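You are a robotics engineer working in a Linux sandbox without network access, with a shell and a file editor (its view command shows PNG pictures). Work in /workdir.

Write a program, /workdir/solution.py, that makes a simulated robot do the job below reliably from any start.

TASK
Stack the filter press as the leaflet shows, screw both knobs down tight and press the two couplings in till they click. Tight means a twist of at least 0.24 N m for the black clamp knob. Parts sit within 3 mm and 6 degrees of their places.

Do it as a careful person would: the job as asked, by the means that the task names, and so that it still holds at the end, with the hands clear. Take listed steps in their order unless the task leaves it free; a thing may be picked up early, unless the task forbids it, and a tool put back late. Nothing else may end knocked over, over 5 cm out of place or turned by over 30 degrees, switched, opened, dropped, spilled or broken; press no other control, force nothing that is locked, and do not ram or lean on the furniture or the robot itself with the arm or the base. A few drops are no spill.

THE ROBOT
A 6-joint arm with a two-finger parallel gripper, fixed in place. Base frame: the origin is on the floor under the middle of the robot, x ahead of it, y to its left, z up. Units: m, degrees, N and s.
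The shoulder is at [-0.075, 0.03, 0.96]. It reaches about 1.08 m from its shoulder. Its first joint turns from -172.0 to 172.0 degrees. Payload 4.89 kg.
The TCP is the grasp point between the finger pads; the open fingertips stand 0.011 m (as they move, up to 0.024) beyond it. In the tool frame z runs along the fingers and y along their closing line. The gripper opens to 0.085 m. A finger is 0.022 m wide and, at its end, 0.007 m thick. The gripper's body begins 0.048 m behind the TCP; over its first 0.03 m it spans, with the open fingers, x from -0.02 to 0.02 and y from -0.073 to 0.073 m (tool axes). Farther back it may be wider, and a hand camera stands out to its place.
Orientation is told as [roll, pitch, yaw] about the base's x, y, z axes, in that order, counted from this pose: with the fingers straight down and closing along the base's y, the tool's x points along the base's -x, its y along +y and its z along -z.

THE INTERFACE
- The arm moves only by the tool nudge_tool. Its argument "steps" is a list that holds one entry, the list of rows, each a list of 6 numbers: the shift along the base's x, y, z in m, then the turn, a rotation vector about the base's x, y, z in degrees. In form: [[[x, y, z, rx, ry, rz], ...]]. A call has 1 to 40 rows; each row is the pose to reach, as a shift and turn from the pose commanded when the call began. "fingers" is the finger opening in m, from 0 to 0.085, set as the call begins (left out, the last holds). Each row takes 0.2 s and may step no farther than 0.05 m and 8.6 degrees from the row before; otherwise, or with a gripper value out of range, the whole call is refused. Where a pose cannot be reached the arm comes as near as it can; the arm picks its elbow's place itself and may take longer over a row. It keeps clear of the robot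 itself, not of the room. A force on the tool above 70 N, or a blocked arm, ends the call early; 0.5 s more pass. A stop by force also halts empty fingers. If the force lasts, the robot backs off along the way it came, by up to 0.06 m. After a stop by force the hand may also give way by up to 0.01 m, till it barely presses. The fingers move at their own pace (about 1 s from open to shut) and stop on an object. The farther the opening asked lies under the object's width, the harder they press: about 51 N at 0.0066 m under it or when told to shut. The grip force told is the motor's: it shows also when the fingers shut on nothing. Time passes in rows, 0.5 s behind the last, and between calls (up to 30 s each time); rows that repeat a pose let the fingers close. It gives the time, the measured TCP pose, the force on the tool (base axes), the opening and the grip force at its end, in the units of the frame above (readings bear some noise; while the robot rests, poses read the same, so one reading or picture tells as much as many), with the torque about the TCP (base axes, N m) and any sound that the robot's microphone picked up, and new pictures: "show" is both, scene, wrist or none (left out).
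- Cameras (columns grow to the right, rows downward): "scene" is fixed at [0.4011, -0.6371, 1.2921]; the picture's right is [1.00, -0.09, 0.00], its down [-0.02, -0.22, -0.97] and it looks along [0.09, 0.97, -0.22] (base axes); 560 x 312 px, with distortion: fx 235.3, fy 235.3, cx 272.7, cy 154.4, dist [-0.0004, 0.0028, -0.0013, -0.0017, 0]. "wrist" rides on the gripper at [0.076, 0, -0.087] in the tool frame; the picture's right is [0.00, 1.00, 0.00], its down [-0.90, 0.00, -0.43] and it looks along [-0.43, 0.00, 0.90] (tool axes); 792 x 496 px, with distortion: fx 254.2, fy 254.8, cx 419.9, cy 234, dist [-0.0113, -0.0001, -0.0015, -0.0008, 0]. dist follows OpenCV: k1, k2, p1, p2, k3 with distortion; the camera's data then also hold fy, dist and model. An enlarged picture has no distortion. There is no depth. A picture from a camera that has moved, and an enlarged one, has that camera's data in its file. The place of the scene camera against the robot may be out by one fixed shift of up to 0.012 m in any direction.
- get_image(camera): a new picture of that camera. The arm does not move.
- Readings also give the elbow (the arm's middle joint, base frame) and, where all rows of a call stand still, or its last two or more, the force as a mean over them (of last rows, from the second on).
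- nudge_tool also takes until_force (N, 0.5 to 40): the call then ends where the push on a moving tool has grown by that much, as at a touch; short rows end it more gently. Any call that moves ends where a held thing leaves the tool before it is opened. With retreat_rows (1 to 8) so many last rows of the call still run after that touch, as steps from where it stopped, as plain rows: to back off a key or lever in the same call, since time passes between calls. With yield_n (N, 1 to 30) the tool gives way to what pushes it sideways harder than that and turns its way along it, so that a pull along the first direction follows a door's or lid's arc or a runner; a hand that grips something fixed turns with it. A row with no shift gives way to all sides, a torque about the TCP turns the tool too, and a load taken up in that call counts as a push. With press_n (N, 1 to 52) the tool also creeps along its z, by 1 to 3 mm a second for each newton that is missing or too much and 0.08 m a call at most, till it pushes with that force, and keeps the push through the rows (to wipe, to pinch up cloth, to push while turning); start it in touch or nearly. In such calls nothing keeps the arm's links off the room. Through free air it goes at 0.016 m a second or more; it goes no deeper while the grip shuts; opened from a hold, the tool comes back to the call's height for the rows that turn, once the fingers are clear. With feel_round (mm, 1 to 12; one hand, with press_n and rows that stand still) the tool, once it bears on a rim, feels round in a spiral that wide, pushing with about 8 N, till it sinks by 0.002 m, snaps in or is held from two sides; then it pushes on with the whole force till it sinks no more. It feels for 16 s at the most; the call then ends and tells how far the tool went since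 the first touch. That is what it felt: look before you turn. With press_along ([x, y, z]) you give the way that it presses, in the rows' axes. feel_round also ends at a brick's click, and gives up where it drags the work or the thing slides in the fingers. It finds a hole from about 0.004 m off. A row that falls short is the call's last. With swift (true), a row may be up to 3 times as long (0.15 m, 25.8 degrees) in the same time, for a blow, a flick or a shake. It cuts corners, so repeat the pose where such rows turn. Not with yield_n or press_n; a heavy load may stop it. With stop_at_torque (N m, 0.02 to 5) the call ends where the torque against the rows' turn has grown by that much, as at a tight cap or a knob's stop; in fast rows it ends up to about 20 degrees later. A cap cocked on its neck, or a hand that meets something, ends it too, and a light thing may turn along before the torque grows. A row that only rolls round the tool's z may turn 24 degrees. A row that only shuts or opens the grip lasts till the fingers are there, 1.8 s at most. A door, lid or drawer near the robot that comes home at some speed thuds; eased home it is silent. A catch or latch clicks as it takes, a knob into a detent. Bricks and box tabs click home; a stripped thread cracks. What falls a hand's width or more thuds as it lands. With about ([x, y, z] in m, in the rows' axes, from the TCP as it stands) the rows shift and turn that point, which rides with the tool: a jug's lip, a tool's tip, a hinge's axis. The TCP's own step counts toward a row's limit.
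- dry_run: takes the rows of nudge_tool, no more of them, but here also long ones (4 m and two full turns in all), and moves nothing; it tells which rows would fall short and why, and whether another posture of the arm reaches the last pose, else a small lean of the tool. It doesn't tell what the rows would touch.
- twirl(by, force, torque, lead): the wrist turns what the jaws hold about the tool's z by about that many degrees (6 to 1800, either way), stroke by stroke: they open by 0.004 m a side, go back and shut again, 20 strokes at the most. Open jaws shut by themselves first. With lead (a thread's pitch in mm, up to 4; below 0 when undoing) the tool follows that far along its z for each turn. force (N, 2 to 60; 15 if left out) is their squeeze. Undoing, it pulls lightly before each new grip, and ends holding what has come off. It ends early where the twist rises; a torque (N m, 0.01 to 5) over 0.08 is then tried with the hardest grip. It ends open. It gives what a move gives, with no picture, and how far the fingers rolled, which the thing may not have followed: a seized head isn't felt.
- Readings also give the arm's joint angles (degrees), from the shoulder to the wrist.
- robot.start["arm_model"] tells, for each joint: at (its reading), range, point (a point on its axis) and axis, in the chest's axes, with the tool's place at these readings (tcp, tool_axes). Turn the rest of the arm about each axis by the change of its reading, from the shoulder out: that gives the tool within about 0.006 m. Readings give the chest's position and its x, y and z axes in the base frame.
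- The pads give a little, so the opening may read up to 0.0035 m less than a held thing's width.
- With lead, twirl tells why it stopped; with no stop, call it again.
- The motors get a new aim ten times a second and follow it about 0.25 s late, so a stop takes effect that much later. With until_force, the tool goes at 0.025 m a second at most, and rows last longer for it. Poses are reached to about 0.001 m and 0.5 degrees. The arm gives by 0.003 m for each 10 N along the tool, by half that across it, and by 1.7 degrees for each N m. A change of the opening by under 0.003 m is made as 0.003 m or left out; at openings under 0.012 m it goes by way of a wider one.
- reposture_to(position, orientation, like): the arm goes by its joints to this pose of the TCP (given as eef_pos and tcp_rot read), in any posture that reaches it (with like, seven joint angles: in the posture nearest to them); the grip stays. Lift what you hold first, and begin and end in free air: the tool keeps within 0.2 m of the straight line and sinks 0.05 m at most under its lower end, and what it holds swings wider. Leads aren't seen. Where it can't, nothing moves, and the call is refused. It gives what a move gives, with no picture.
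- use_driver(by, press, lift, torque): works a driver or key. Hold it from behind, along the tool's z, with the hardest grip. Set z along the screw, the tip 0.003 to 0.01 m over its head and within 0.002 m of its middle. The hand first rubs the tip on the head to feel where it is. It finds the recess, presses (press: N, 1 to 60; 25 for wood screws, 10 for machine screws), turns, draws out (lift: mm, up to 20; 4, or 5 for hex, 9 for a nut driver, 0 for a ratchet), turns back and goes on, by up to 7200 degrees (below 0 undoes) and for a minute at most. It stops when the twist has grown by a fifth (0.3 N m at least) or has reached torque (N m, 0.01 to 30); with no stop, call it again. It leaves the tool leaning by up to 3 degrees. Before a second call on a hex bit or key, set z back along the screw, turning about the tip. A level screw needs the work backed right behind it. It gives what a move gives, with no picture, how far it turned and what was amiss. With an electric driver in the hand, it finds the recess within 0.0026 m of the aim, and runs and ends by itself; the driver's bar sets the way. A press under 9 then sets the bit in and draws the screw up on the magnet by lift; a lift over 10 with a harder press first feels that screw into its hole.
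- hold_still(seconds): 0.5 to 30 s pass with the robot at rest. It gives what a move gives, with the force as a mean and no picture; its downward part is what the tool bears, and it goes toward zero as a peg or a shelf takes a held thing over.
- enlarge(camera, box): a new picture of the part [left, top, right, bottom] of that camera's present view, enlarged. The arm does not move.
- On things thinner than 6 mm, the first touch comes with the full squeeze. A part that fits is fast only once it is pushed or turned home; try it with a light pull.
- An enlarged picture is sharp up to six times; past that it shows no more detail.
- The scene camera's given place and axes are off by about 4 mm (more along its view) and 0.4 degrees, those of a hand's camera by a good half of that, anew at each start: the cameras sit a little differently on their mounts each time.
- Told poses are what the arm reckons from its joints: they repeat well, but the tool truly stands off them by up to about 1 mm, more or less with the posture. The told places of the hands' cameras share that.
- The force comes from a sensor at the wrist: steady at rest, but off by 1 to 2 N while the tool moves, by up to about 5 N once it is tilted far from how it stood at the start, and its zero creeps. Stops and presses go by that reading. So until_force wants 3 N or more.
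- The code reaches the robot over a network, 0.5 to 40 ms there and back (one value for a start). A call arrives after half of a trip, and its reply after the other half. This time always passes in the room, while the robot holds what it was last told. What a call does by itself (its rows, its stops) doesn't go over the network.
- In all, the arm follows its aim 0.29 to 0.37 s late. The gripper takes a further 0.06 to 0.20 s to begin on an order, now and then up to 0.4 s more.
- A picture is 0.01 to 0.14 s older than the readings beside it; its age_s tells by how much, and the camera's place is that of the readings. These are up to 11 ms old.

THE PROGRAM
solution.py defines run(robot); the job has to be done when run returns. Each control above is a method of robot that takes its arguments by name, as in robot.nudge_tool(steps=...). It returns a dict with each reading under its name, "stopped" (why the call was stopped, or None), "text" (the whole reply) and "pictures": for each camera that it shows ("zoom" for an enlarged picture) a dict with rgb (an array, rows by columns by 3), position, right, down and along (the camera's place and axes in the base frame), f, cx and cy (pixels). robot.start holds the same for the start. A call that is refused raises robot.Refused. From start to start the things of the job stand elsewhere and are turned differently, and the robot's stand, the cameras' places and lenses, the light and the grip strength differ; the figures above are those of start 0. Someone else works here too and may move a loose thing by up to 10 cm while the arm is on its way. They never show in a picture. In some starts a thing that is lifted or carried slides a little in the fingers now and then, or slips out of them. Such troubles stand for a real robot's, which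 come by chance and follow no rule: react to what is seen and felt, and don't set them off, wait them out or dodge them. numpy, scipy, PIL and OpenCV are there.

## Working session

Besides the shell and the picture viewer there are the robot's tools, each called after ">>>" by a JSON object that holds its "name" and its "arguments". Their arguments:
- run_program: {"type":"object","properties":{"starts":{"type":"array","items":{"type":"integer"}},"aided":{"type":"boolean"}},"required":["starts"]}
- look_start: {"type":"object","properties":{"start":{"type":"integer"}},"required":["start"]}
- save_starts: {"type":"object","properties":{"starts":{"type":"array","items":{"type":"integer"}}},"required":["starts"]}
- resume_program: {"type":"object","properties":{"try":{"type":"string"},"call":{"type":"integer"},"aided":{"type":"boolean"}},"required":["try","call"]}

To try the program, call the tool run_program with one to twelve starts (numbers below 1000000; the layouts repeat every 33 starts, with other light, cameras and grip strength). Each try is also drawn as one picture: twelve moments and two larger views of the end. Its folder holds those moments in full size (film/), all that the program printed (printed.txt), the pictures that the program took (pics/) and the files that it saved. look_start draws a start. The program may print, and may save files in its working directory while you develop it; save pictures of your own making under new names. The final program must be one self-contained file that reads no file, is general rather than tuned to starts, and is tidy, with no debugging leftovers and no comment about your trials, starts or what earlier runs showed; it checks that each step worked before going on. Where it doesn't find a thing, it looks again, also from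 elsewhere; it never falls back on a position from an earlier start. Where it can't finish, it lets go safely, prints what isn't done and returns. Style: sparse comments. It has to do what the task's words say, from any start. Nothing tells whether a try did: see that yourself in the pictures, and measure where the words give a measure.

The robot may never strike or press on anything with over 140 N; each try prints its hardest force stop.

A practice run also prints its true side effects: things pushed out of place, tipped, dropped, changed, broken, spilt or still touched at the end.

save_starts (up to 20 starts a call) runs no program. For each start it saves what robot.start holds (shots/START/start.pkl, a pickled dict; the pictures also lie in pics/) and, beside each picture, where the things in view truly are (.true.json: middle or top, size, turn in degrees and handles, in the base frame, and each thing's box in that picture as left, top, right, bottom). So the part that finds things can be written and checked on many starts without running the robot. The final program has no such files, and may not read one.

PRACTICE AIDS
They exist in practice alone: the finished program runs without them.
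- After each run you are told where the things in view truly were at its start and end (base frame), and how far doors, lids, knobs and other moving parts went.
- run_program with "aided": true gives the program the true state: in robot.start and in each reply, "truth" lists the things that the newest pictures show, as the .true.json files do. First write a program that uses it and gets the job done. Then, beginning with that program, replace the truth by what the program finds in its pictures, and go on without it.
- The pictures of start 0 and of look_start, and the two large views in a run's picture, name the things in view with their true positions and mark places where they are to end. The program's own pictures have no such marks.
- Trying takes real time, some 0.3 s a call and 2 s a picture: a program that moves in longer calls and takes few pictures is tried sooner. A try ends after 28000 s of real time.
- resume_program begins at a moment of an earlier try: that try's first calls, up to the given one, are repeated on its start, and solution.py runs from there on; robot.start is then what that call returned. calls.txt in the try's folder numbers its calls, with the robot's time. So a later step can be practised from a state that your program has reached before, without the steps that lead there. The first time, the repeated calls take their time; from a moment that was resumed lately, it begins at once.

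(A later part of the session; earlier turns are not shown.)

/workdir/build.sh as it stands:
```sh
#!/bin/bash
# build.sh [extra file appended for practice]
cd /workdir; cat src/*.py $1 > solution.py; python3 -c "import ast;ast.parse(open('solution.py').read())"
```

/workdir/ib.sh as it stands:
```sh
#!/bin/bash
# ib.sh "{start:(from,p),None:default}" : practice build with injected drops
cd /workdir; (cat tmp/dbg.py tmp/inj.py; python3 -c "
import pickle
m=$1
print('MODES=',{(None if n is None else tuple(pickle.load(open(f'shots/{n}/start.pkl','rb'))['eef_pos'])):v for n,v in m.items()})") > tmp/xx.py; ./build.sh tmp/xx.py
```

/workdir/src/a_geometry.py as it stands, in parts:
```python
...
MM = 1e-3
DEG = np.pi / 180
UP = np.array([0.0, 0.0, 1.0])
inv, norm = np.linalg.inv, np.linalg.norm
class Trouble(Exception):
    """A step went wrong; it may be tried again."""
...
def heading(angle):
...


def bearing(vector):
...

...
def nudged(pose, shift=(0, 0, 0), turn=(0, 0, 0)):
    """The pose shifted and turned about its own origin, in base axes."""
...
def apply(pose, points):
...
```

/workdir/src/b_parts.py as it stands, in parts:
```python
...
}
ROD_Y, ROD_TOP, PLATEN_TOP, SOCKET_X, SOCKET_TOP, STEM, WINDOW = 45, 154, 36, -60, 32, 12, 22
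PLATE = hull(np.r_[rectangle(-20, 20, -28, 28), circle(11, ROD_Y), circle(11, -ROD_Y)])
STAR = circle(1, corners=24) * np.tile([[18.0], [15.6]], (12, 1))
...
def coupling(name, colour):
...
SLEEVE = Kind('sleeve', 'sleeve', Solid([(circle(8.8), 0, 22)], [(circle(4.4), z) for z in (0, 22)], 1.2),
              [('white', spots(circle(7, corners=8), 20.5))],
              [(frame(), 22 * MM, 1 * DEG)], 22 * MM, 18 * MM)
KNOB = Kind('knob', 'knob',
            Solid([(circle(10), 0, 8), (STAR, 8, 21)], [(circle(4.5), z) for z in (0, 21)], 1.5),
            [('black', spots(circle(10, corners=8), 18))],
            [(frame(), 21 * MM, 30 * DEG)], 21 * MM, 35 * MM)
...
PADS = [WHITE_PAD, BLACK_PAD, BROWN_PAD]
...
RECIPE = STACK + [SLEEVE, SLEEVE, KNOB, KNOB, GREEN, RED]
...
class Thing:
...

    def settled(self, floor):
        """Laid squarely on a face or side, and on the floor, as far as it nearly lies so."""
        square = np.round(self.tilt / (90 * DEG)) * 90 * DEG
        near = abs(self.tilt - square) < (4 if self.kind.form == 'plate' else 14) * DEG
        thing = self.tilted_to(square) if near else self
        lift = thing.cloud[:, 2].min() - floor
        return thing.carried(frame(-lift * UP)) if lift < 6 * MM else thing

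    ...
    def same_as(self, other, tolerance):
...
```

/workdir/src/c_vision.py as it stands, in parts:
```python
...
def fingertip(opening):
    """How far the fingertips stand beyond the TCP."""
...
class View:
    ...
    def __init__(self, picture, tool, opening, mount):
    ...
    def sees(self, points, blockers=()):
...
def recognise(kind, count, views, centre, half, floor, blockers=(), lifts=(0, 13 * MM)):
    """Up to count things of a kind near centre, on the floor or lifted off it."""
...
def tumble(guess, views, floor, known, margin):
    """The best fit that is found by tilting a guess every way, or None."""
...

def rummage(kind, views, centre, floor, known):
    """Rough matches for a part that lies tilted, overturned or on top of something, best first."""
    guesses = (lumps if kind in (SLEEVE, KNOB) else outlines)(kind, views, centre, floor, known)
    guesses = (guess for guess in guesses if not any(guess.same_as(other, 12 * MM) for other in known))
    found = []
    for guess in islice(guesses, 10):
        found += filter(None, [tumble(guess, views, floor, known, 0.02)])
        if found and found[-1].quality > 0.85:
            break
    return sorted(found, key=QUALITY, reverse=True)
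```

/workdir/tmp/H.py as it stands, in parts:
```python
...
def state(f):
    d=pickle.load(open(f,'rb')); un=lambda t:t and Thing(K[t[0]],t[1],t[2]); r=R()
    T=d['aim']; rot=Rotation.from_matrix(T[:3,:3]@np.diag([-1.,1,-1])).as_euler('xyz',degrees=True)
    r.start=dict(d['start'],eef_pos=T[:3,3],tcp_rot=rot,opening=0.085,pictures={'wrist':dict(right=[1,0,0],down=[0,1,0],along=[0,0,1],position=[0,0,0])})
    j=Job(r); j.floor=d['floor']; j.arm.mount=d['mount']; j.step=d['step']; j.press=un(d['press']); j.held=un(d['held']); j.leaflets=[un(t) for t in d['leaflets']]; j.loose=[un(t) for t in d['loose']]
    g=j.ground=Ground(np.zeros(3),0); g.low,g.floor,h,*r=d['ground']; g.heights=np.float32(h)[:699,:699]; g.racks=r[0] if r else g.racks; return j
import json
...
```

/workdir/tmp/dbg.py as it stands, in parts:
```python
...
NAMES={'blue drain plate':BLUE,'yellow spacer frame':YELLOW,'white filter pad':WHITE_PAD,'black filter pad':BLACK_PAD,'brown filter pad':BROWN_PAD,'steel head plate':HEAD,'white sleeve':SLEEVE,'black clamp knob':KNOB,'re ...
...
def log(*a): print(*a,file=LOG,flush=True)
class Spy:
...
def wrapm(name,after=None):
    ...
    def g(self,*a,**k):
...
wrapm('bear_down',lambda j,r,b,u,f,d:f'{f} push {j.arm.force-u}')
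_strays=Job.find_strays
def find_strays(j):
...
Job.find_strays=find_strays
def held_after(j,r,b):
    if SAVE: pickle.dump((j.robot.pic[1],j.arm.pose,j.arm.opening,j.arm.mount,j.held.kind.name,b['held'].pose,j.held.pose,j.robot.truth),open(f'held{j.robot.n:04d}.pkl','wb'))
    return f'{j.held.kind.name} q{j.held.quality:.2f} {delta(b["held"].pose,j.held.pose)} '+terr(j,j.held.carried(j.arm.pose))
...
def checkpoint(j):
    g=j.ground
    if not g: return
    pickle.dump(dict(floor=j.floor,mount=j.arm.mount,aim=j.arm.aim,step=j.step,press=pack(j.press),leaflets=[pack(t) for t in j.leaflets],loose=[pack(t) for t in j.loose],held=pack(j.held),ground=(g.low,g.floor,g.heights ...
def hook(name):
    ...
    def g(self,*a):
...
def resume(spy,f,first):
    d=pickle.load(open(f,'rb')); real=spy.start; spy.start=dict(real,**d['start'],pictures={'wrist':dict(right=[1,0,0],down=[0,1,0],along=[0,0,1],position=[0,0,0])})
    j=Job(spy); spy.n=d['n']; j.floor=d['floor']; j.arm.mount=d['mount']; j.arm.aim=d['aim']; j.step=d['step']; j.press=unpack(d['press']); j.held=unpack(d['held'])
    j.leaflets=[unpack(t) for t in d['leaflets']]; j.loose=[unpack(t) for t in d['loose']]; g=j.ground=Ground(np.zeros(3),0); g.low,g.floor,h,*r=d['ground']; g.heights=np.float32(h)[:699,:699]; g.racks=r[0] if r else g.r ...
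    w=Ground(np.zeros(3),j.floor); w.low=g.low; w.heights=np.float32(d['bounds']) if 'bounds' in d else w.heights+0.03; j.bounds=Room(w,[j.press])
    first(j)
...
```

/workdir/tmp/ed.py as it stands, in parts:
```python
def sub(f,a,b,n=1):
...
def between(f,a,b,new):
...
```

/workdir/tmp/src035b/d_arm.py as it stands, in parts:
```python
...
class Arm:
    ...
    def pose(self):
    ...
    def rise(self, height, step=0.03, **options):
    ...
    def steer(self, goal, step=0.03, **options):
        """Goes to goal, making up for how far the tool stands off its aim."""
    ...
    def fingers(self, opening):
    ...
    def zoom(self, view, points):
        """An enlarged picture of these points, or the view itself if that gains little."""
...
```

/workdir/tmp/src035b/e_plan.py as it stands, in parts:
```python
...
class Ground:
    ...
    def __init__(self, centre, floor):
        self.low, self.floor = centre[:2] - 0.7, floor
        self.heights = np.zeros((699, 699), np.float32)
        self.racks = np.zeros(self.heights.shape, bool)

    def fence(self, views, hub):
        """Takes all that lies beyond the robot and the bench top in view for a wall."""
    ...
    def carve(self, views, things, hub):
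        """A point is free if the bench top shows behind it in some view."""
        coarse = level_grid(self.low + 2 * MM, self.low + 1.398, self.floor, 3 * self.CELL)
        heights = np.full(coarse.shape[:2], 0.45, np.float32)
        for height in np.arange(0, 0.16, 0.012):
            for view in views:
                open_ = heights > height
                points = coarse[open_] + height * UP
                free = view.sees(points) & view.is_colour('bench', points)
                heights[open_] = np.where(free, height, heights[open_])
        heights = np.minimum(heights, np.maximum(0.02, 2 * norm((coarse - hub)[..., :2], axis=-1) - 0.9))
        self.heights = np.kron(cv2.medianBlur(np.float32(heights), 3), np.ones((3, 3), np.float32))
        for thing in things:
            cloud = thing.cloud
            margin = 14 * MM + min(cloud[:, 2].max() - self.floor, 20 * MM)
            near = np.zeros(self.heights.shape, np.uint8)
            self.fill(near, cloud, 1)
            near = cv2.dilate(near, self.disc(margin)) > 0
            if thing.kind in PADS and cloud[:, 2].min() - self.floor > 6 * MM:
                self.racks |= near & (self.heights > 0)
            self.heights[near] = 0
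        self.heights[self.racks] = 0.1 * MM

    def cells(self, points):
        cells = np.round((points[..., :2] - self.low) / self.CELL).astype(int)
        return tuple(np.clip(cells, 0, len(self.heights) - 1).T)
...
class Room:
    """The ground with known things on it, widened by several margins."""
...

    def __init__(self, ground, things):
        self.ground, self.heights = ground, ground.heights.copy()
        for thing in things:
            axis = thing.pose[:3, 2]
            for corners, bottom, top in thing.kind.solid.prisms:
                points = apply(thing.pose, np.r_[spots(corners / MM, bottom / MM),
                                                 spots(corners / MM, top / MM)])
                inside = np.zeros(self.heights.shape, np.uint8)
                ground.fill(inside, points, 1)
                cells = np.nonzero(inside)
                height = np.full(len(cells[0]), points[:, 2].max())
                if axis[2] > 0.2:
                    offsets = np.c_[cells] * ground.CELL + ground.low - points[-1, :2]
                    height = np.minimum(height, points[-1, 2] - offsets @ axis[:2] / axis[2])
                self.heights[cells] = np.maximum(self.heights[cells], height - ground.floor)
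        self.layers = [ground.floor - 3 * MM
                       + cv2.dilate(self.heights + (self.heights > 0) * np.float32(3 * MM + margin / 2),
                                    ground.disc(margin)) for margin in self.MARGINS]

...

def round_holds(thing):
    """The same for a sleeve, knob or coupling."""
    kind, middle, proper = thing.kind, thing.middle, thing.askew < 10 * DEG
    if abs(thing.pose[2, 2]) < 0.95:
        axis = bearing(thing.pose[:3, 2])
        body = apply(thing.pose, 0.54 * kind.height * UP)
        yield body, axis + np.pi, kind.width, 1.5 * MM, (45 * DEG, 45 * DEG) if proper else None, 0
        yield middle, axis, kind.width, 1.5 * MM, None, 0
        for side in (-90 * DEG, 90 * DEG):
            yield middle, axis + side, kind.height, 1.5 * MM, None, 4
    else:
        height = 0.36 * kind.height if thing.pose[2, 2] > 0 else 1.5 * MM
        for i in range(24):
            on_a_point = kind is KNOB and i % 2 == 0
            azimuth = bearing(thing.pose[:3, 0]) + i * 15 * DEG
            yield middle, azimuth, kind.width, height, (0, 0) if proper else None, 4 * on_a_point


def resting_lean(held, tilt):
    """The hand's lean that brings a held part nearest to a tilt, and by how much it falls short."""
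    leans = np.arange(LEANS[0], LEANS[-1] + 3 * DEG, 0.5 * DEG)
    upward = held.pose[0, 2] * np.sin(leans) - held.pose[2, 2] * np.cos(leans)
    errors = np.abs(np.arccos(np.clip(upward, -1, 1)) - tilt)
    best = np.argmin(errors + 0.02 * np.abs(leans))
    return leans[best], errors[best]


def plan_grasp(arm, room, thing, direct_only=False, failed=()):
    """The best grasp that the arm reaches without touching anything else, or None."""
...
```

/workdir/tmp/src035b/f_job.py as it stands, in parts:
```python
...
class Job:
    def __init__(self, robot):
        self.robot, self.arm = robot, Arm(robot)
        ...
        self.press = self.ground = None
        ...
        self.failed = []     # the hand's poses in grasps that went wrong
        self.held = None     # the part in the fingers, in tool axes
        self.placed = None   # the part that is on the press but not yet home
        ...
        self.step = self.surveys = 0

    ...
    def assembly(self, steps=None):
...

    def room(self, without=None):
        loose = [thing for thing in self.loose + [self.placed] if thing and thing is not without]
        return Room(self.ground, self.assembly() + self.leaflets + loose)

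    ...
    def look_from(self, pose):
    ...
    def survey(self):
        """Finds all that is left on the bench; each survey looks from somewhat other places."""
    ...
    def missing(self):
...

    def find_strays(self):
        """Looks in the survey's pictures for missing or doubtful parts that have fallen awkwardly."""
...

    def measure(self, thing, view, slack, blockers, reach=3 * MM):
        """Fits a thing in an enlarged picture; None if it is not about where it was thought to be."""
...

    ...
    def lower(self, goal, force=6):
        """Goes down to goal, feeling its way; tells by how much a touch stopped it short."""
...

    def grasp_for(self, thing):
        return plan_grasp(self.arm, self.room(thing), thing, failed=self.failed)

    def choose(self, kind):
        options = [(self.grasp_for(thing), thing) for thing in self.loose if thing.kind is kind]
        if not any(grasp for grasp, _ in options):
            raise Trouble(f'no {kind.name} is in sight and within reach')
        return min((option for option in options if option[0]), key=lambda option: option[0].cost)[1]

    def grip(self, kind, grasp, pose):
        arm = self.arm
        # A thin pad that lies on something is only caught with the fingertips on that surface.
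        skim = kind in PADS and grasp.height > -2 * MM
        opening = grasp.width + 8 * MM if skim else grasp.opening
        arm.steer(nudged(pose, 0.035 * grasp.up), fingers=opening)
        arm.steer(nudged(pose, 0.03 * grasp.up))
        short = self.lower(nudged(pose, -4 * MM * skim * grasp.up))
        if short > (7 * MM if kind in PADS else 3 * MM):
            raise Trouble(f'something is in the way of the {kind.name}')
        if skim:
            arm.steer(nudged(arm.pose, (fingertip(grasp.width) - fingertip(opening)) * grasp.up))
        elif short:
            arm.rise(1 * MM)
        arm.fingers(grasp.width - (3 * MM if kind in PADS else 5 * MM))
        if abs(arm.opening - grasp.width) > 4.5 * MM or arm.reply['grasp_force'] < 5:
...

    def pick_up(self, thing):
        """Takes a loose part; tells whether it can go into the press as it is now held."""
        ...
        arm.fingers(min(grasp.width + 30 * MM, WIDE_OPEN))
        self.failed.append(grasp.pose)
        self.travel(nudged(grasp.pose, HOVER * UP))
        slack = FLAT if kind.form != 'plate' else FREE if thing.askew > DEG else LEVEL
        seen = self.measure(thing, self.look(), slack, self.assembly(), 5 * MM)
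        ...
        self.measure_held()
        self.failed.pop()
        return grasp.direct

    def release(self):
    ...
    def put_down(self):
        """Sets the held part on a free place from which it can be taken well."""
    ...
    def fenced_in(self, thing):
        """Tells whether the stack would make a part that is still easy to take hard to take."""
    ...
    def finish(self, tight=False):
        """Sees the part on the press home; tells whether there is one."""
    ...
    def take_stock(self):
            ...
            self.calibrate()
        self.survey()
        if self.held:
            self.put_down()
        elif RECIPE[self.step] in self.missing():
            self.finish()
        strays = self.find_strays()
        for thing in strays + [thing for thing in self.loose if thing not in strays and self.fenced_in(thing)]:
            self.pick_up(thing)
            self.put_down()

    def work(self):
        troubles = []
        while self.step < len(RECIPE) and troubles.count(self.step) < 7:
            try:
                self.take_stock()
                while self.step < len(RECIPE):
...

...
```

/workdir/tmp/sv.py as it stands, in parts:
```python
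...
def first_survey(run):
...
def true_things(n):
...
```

View /workdir/tmp/m.png

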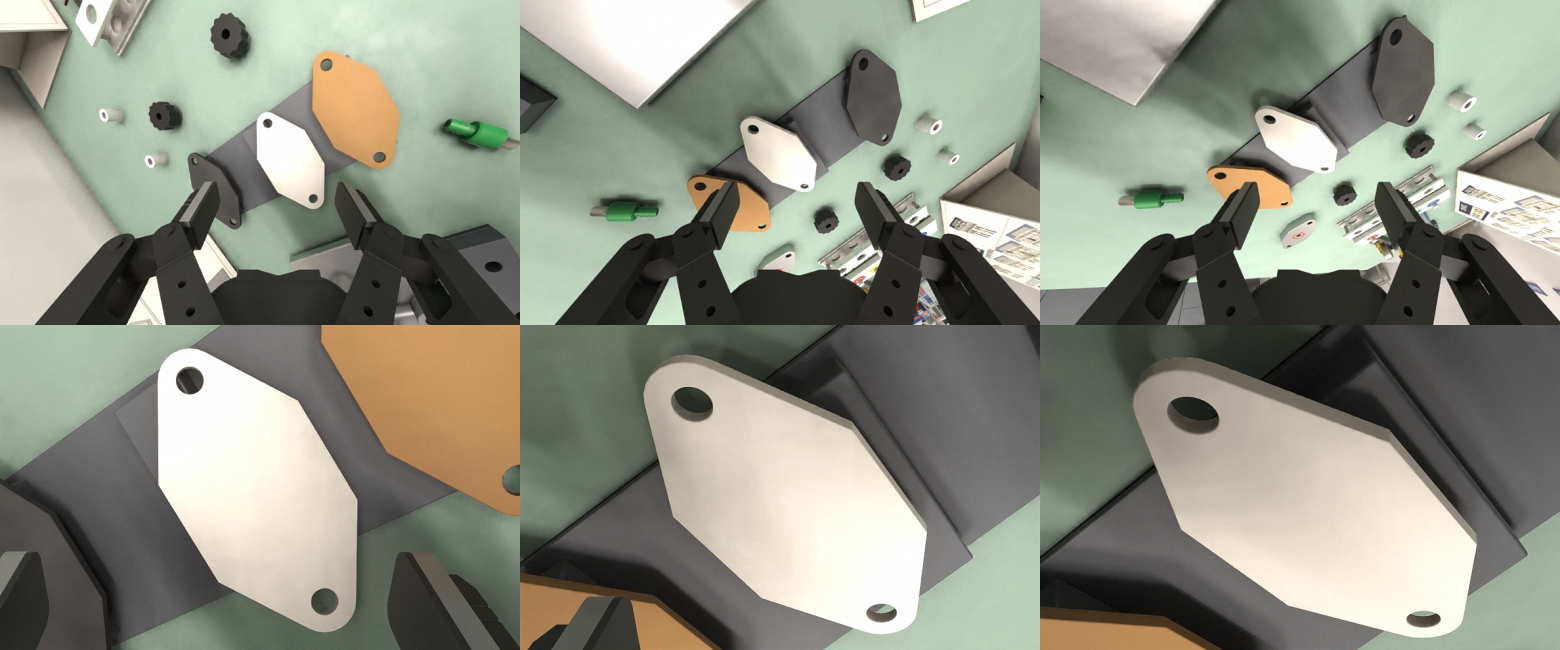

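```bash
cd /workdir/tmp; export OMP_NUM_THREADS=1; python3 - <<'E'
from ed import *
a='/workdir/src/a_geometry.py'; b='/workdir/src/b_parts.py'; c='/workdir/src/c_vision.py'; e='/workdir/src/e_plan.py'; f='/workdir/src/f_job.py'
between(c,"def rummage(",None,'''def rummage(kind, views, centre, floor, known):
    """Rough matches for a part that lies tilted, overturned or on top of something."""
    guesses = (lumps if kind in (SLEEVE, KNOB) else outlines)(kind, views, centre, floor, known)
    guesses = (guess for guess in guesses if not any(guess.same_as(other, 12 * MM) for other in known))
    return filter(None, (tumble(guess, views, floor, known, 0.02) for guess in islice(guesses, 12)))

''')
sub(b,"    def settled(self, floor):","    def settled(self, floor, play=6 * MM):")
sub(b,"if lift < 6 * MM else thing","if lift < play else thing")
sub(e,"""        self.racks = np.zeros(self.heights.shape, bool)
""","""        self.racks = np.zeros(self.heights.shape, bool)
        self.fixtures = None   # the first map, which shows what a fallen part may hide later
""")
sub(e,"""        self.heights[self.racks] = 0.1 * MM
""","""        self.heights[self.racks] = 0.1 * MM
        if self.fixtures is None:
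            self.fixtures = np.where(self.racks, np.float32(RACK_TOP * MM), self.heights)
""")
sub(b,"""ROD_Y, ROD_TOP, PLATEN_TOP, SOCKET_X, SOCKET_TOP, STEM, WINDOW = 45, 154, 36, -60, 32, 12, 22
""","""ROD_Y, ROD_TOP, PLATEN_TOP, SOCKET_X, SOCKET_TOP = 45, 154, 36, -60, 32    # mm
STEM, WINDOW, RACK_TOP = 12, 22, 14
""")
sub(e,"""    def __init__(self, ground, things):
        self.ground, self.heights = ground, ground.heights.copy()
""","""    def __init__(self, ground, things, wary=False):
        self.ground, self.heights = ground, np.maximum(ground.heights, ground.fixtures if wary else 0)
""")
between(e,"def round_holds(","def resting_lean(",'''def round_holds(thing):
    """The same for a sleeve, knob or coupling."""
    kind, middle, proper = thing.kind, thing.middle, thing.askew < 10 * DEG
    slant, axis = np.arccos(min(1, abs(thing.pose[2, 2]))), bearing(thing.pose[:3, 2])
    if slant > 10 * DEG:
        if proper:
            yield apply(thing.pose, 0.54 * kind.height * UP), axis + np.pi, kind.width, 1.5 * MM, (45 * DEG,) * 2, 0
        heights = (1.5 * MM, 8 * MM) if kind is KNOB else (1.5 * MM,)
        for azimuth, shift, height in product((axis, axis + np.pi), (0, -6 * MM, 6 * MM), heights):
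            yield middle + shift * heading(axis), azimuth, kind.width, height, None, 300 * (abs(shift) + height)
    if slant > 70 * DEG:
        for azimuth, shift in product((axis - 90 * DEG, axis + 90 * DEG), (0, -6 * MM, 6 * MM)):
            yield middle + shift * heading(azimuth), azimuth, kind.height, 1.5 * MM, None, 4 + 300 * abs(shift)
    if slant < 20 * DEG:
        height = 0.36 * kind.height if thing.pose[2, 2] > 0 else 1.5 * MM
        for i in range(24):
            on_a_point = kind is KNOB and i % 2 == 0
            azimuth, cost = bearing(thing.pose[:3, 0]) + i * 15 * DEG, 4 * on_a_point + slant / (5 * DEG)
            yield middle, azimuth, kind.width, height, (0, 0) if proper else None, cost


''')
sub(f,"""    def room(self, without=None):""","""    def room(self, without=None, wary=False):""")
sub(f,"return Room(self.ground, self.assembly() + self.leaflets + loose)","return Room(self.ground, self.assembly() + self.leaflets + loose, wary)")
between(f,"    def find_strays(self):","    def measure(self, thing",'''    def inspect(self, guess, known):
        """Looks at a rough match again, enlarged and from up to three places; the part, or None."""
        views = [view for view in self.views if view.sees(guess.cloud, known).mean() > 0.5]
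        views.sort(key=lambda view: norm(view.eye - guess.middle))
        around = np.r_[guess.cloud - 8 * MM, guess.cloud + 8 * MM]
        zooms = [self.arm.zoom(self.look_from(view.tool), around) for view in views[:3]]
        seen = tumble(guess, zooms, self.floor, known, 0.08) if zooms else None
        return seen and seen.settled(self.floor, 2 * MM)

    def check_doubtful(self):
        """Inspects parts that match poorly or have just been missed; returns those that lie otherwise."""
        strays = []
        for thing in list(self.loose):
            missed = self.failed and norm(self.failed[-1][:3, 3] - thing.middle) < 0.04
            if missed or thing.quality < thing.kind.match + 0.1:
                others = [other for other in self.loose if other is not thing]
                seen = self.inspect(thing, self.assembly() + self.leaflets + others)
                if seen and not seen.same_as(thing, 4 * MM):
                    strays.append(seen)
                    self.loose = others + [seen]
                elif missed and not seen:
                    self.loose = others
        return strays

    def find_missing(self):
        """Searches the survey's pictures for parts that have fallen awkwardly."""
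        strays = []
        for kind in self.missing():
            known = self.assembly() + self.leaflets + self.loose
            guesses = rummage(kind, self.views, self.press.middle, self.floor, known)
            found = list(islice(filter(None, (self.inspect(guess, known) for guess in guesses)), 1))
            strays += found
            self.loose += found
        return strays

''')
between(f,"    def grasp_for(self, thing):","    def choose(",'''    def grasp_for(self, thing):
        """Near an askew or missed part, the grasp keeps clear of all that has ever stood there if it can."""
        wary = thing.askew > DEG or any(norm(pose[:3, 3] - thing.middle) < 0.04 for pose in self.failed)
        grasps = (plan_grasp(self.arm, self.room(thing, wary), thing, failed=self.failed)
                  for wary in [True] * wary + [False])
        return next(filter(None, grasps), None)

''')
between(f,"        # A thin pad that lies","        arm.fingers(grasp.width - (3",'''        # A thin pad that lies on something is only caught with the fingertips on that surface.
        skim = 9 * MM * (kind in PADS and grasp.height > -2 * MM)
        opening = grasp.width + 8 * MM if skim else grasp.opening
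        arm.steer(nudged(pose, 0.035 * grasp.up), fingers=opening)
        arm.steer(nudged(pose, 0.03 * grasp.up))
        short = self.lower(nudged(pose, -skim * grasp.up))
        if short > skim + (6 * MM if kind in PADS and not skim else 3 * MM):
            raise Trouble(f'something is in the way of the {kind.name}')
        if skim:
            arm.steer(nudged(arm.pose, (fingertip(grasp.width) - fingertip(opening)) * grasp.up))
        elif short:
            arm.rise(1 * MM)
''')
between(f,"        self.survey()\n        if self.held:","    def work(self):",'''        self.survey()
        if self.held:
            self.put_down()
            self.survey()
        strays = self.check_doubtful()
        if RECIPE[self.step] in self.missing():
            self.finish()
        strays += self.find_missing()
        if strays:
            self.ground.carve(self.views, self.assembly() + self.leaflets + self.loose, self.arm.hub)
        for thing in strays + [thing for thing in self.loose if thing not in strays and self.fenced_in(thing)]:
            self.pick_up(thing)
            self.put_down()

''')
sub(f,"troubles.count(self.step) < 7","troubles.count(self.step) < 10")
E
grep -n "finish()" -B3 -A3 ../src/f_job.py | head -30; cat t6.py
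```

```text
515-            self.survey()
516-        strays = self.check_doubtful()
517-        if RECIPE[self.step] in self.missing():
518:            self.finish()
519-        strays += self.find_missing()
520-        if strays:
521-            self.ground.carve(self.views, self.assembly() + self.leaflets + self.loose, self.arm.hub)
import sys,os; sys.path.insert(0,'/workdir/tmp')
from H import *
def job(n):
    o=load(n); r=R(); r.start=o['start']; j=Job(r); vs=[cview(o,f's{k}',n) for k in range(6)]
    th=[Thing(K[a],b,c) for a,b,c in pickle.load(open(f'/workdir/tmp/scene{n}.pkl','rb'))]
    for t in th[2:]:
        lift=t.cloud[:,2].min()-0.74; t.pose[2,3]-=lift*(lift<6*MM)
    j.press,j.leaflets,j.loose=th[0],[th[1]],th[2:]; j.ground=Ground(j.press.middle,0.74); j.ground.carve(vs,th,j.arm.hub); j.views=vs
    return j
def tell(j,t,g): return f" {t.kind.name.split()[0]}({np.degrees(np.arccos(-g.pose[2,2]))*np.sign(g.pose[2,0]):.0f},w{g.width*1e3:.0f},c{j.room(t).clearance(j.arm.body(g.pose,g.opening))*1e3:.0f}{'' if g.direct else ',ind'})"
def restage(j,t,g):
    j.loose.remove(t); j.arm.reply=dict(j.arm.reply,opening=g.width); held=t.carried(inv(g.pose)); hover=nudged(g.pose,0.05*UP)
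    pose,part=plan_rest(j.arm,j.room(),held,hover); plan_route(j.arm,j.room(),hover,nudged(pose,0.03*UP),g.width,held.cloud); j.loose.append(part); return part
if __name__=='__main__':
  for n in map(int,sys.argv[1:]):
    if not os.path.exists(f'/workdir/tmp/scene{n}.pkl'): continue
    t0=time.time(); j=job(n); line=''
    for t in [t for t in j.loose if j.fenced_in(t)]:
        g=j.grasp_for(t); line+=' EARLY'+tell(j,t,g); restage(j,t,g)
    for j.step,kind in enumerate(RECIPE):
        try:
            t=j.choose(kind); g=j.grasp_for(t)
            if not g.direct or g.cost>3 or abs(g.pose[2,2])<.99 and kind.form=='plate': line+=tell(j,t,g)
            if not g.direct: t=restage(j,t,g); assert j.grasp_for(t).direct
            j.loose.remove(t)
        except Trouble as e: line+=f' [{e}]'
    print(n,line,'t%.0f'%(time.time()-t0),flush=True)
```

```bash
cd /workdir/tmp; export OMP_NUM_THREADS=1; python3 - <<'E'
from ed import *
f='/workdir/src/f_job.py'
sub(f,"""            self.put_down()
            self.survey()
""","""            self.put_down()
""")
sub(f,"(6 * MM if kind in PADS and not skim else 3 * MM)","(7 * MM if kind in PADS and not skim else 3 * MM)")
sub(f,"""        strays = []
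        for thing in list(self.loose):
            missed = self.failed and norm(self.failed[-1][:3, 3] - thing.middle) < 0.04
""","""        strays, suspect, self.suspect = [], self.suspect, None
        for thing in list(self.loose):
            missed = suspect and suspect.kind is thing.kind and norm(suspect.middle - thing.middle) < 0.03
""")
sub(f,"""        self.held = None     # the part in""","""        self.suspect = None  # the part of the latest such grasp
        self.held = None     # the part in""")
sub(f,"""        self.failed.append(grasp.pose)
""","""        self.failed.append(grasp.pose)
        self.suspect = thing
""")
sub(f,"""        self.failed.pop()
""","""        self.failed.pop()
        self.suspect = None
""")
d='/workdir/tmp/dbg.py'
between(d,"_strays=Job.find_strays","def held_after",'''def describe(j,t): return f'{t.kind.name} q{t.quality:.2f} tilt {t.tilt/DEG:.0f} at {t.middle*1e3} '+min((f"err {(t.middle-u['centre'])*1e3} true tilt {u['tilt']}" for u in j.robot.surveyed if NAMES[u['name']] is t.kind and norm(t.middle-u['centre'])<0.02),default='FALSE')
wrapm('inspect',lambda j,r,b,g,k:describe(j,g)+' -> '+(describe(j,r) if r else 'NONE'))
_missing=Job.find_missing
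def find_missing(j):
    m=j.missing(); t0=time.process_time(); checkpoint(j); r=_missing(j)
    if m: log(f'#{j.robot.n} STRAYS missing {[k.name for k in m]} cpu {time.process_time()-t0:.0f} found {len(r)}')
    return r
Job.find_missing=find_missing
_grip=Job.grip
def grip(j,kind,g,pose):
    if not g.direct or g.cost>3: log(f'#{j.robot.n} grasp cost {g.cost:.1f} w{g.width*1e3:.0f} h{g.height*1e3:.1f} lean {np.degrees(np.arccos(-g.pose[2,2]))*np.sign(g.pose[2,0]):.0f}')
    try: _grip(j,kind,g,pose)
    except Trouble: log(f'   opening {j.arm.opening} F {j.arm.reply["grasp_force"]}'); raise
Job.grip=grip
''')
sub(d,"g.heights.astype(np.float16),g.racks)","g.heights.astype(np.float16),g.racks,g.fixtures)")
sub(d,"g.racks=r[0] if r else g.racks; j.placed","g.racks=r[0] if r else g.racks; g.fixtures=r[1] if len(r)>1 else g.heights; j.placed")
sub('/workdir/tmp/H.py',"g.racks=r[0] if r else g.racks; return j","g.racks=r[0] if r else g.racks; g.fixtures=r[1] if len(r)>1 else g.heights; return j")
E
cat > t43.py <<'E'
from C import *
from sv import first_survey,true_things
for run in sys.argv[1:]:
    j,views,_=first_survey(run); T=true_things(int(run.split('start')[1])); out=[]
    for k in (KNOB,SLEEVE):
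        for t in recognise(k,2,views,j.press.middle,0.55,j.floor,j.assembly()+j.leaflets):
            e=min((t.middle-x.middle for x in T if x.kind is k),key=norm); out.append(f'{k.name[:2]} {t.quality:.2f} {(e*1e3).round(1)}')
    print(run,out,[f'{t.quality:.2f}' for t in j.loose if t.kind in (KNOB,SLEEVE)],flush=True)
E
(python3 t43.py 035_start{2,8,12,16,17,18,19,21} 034_start{3,5,11,27} > o1.txt 2>&1 & python3 t6.py 1 11 14 20 27 31 > o2.txt 2>&1; wait); cat o1.txt o2.txt
```

```text
035_start2 ['kn 0.80 [0.2 0.6 0.8]', 'kn 0.77 [0.9 0.7 0.2]', 'sl 0.89 [ 1.4  0.3 -0.2]', 'sl 0.83 [0.6 0.2 0.2]'] ['0.78', '0.77', '0.82', '0.82']
035_start8 ['kn 0.85 [1.4 0.7 0.7]', 'kn 0.79 [1.2 0.1 0.6]', 'sl 0.93 [1.4 0.6 0.1]', 'sl 0.91 [1.2 1.1 0.4]'] ['0.80', '0.79', '0.88', '0.82']
035_start12 ['kn 0.84 [-0.4 -0.2  0.9]', 'kn 0.82 [-0.6 -0.5  1. ]', 'sl 0.89 [ 0.2  0.  -0.1]', 'sl 0.89 [-0.3 -0.4  0.9]'] ['0.75', '0.74', '0.84', '0.81']
035_start16 ['kn 0.86 [ 0.8 -0.2  1.1]', 'kn 0.79 [0.5 0.1 1. ]', 'sl 0.93 [ 0.7 -0.4  0.7]', 'sl 0.91 [ 0.6 -0.1  0.5]'] ['0.82', '0.78', '0.86', '0.83']
035_start17 ['kn 0.81 [-1.2  1.9  1.1]', 'kn 0.80 [-1.4  1.8  1.3]', 'sl 0.91 [-1.6  2.1  0.7]', 'sl 0.88 [-1.2  1.8  1. ]'] ['0.78', '0.71', '0.79', '0.79']
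035_start18 ['kn 0.81 [-1.3  0.6  3.8]', 'kn 0.79 [-2.1  0.7  4.8]', 'sl 0.86 [-0.8 -0.1  3.2]', 'sl 0.84 [-0.5  0.4  3.3]'] ['0.78', '0.76', '0.83', '0.83']
035_start19 ['kn 0.73 [-0.2 -0.6  1.3]', 'kn 0.73 [-0.4 -0.8  1. ]', 'sl 0.79 [ 0.3 -0.3  1.3]', 'sl 0.78 [0.5 0.1 1.2]'] ['0.74', '0.67', '0.79', '0.77']
035_start21 ['kn 0.79 [-1.2  1.   0.2]', 'kn 0.72 [-1.3  0.1 -0.3]', 'sl 0.88 [-0.6  0.8 -0.5]', 'sl 0.87 [-1.6 -0.1 -0.2]'] ['0.77', '0.72', '0.83', '0.77']
034_start3 ['kn 0.69 [ 0.5  2.2 -0.4]', 'kn 0.68 [ 0.2  2.1 -0.1]', 'sl 0.75 [-0.1  1.7 -0.8]', 'sl 0.73 [ 0.3  1.9 -0.3]'] ['0.64', '0.63', '0.72', '0.72']
034_start5 ['kn 0.82 [ 0.2 -0.2  2.4]', 'kn 0.81 [ 0.7 -0.7  2. ]', 'sl 0.93 [ 1.2 -1.1  1.7]', 'sl 0.86 [ 1.5 -0.5  0.4]'] ['0.83', '0.85', '0.84', '0.74']
034_start11 ['kn 0.86 [-0.2 -0.3  0.3]', 'kn 0.81 [ 0.2 -0.1 -0.1]', 'sl 0.88 [-0.2 -0.4  0.4]', 'sl 0.83 [-0.8 -0.7  1.3]'] ['0.82', '0.71', '0.91', '0.85']
034_start27 ['kn 0.81 [0.8 0.6 1.2]', 'kn 0.81 [0.9 0.7 1. ]', 'sl 0.94 [0.7 0.4 0.2]', 'sl 0.91 [0.2 0.7 0.3]'] ['0.76', '0.75', '0.85', '0.83']
1  knob(49,w35,c14,ind) green(45,w16,c4) red(-4,w16,c14,ind) t10
11  yellow(0,w56,c8) sleeve(-19,w18,c14,ind) knob(49,w35,c2,ind) green(45,w16,c14) red(45,w16,c14) t9
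14  yellow(-11,w69,c14,ind) yellow(-30,w36,c14,ind) sleeve(-23,w18,c8,ind) knob(-15,w35,c14,ind) green(45,w16,c14) red(45,w16,c14) t10
20  yellow(-23,w36,c14,ind) knob(-15,w35,c14,ind) green(-0,w16,c14,ind) red(45,w16,c14) t8
27  blue(-30,w69,c1,ind) yellow(-8,w56,c14,ind) knob(49,w35,c14,ind) green(45,w16,c8) red(45,w16,c14) t8
31  EARLY green(4,w16,c8,ind) yellow(-15,w56,c14,ind) knob(-26,w35,c14,ind) green(0,w16,c14,ind) red(-23,w46,c14,ind) t9
```

```bash
cd /workdir; grep -h "calibrate" runs/03[45]*/log.txt | cut -c1-90; grep -m6 "measure \|measure_held" runs/035_start18/log.txt | cut -c1-150; cp -r src tmp/src036; ./ib.sh "{None:(10,0.8),13:(0,0.4),15:(0,0.4),20:(0,0.4),32:(0,0.4)}"
```

```text
#50 t65 s0 calibrate floor 0.7400 mount [ 74.63   0.76 -87.84]
#50 t66 s0 calibrate floor 0.7400 mount [ 75.54  -0.97 -86.79]
#47 t60 s0 calibrate floor 0.7391 mount [ 75.92   0.57 -87.67]
#50 t66 s0 calibrate floor 0.7397 mount [ 76.62   0.51 -87.44]
#47 t63 s0 calibrate floor 0.7403 mount [ 75.78  -0.38 -86.81]
#51 t68 s0 calibrate floor 0.7389 mount [ 75.22   0.32 -87.12]
#50 t63 s0 calibrate floor 0.7396 mount [ 77.18  -0.54 -84.49]
#50 t67 s0 calibrate floor 0.7398 mount [ 76.2    1.22 -86.74]
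#50 t65 s0 calibrate floor 0.7403 mount [ 75.58  -2.09 -87.91]
#49 t70 s0 calibrate floor 0.7396 mount [ 73.31   1.24 -84.38]
#52 t70 s0 calibrate floor 0.7396 mount [ 77.16  -1.   -86.45]
#49 t69 s0 calibrate floor 0.7397 mount [ 76.7    0.3  -91.27]
#46 t60 s0 calibrate floor 0.7406 mount [ 78.15   1.46 -86.16]
#49 t64 s0 calibrate floor 0.7399 mount [ 74.81   0.56 -88.34]
#46 t65 s0 calibrate floor 0.7394 mount [ 77.32   0.58 -88.23]
#52 t74 s0 calibrate floor 0.7400 mount [ 73.01  -0.92 -86.47]
#52 t70 s0 calibrate floor 0.7396 mount [ 76.63   0.2  -84.92]
#52 t74 s0 calibrate floor 0.7398 mount [ 78.4    0.01 -86.98]
#52 t71 s0 calibrate floor 0.7395 mount [ 77.26  -1.1  -84.55]
#49 t66 s0 calibrate floor 0.7388 mount [ 74.8   -0.58 -86.53]
#52 t71 s0 calibrate floor 0.7394 mount [ 74.44   1.7  -86.61]
#62   measure blue plate q0.99 d=[0.55 0.77 0.4 ] r=[ 0.   0.  -0.1] err [-0.24  0.18  0.97]
#69 t120 s0 measure_held blue plate q0.96 d=[ 0.27  0.49 -0.1 ] r=[-0.11 -0.41 -0.05] err [-0.21  0.6   0.56]
#73 t126 s0 measure_held blue plate q0.85 d=[ 0.08 -0.02 -0.24] r=[ 0.05  0.23 -0.03] err [0.13 0.57 1.41]
#82   measure press q0.76 d=[ 0.26 -0.09  0.  ] r=[0.   0.   0.17] 
#88   measure white pad q0.96 d=[ 0.68  0.45 -1.77] r=[-0.   -0.   -0.04] err [0.39 0.34 0.9 ]
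#95 t155 s1 measure_held white pad q0.93 d=[0.22 0.58 0.04] r=[-0.01 -0.29 -0.16] err [0.67 1.14 0.86]
```

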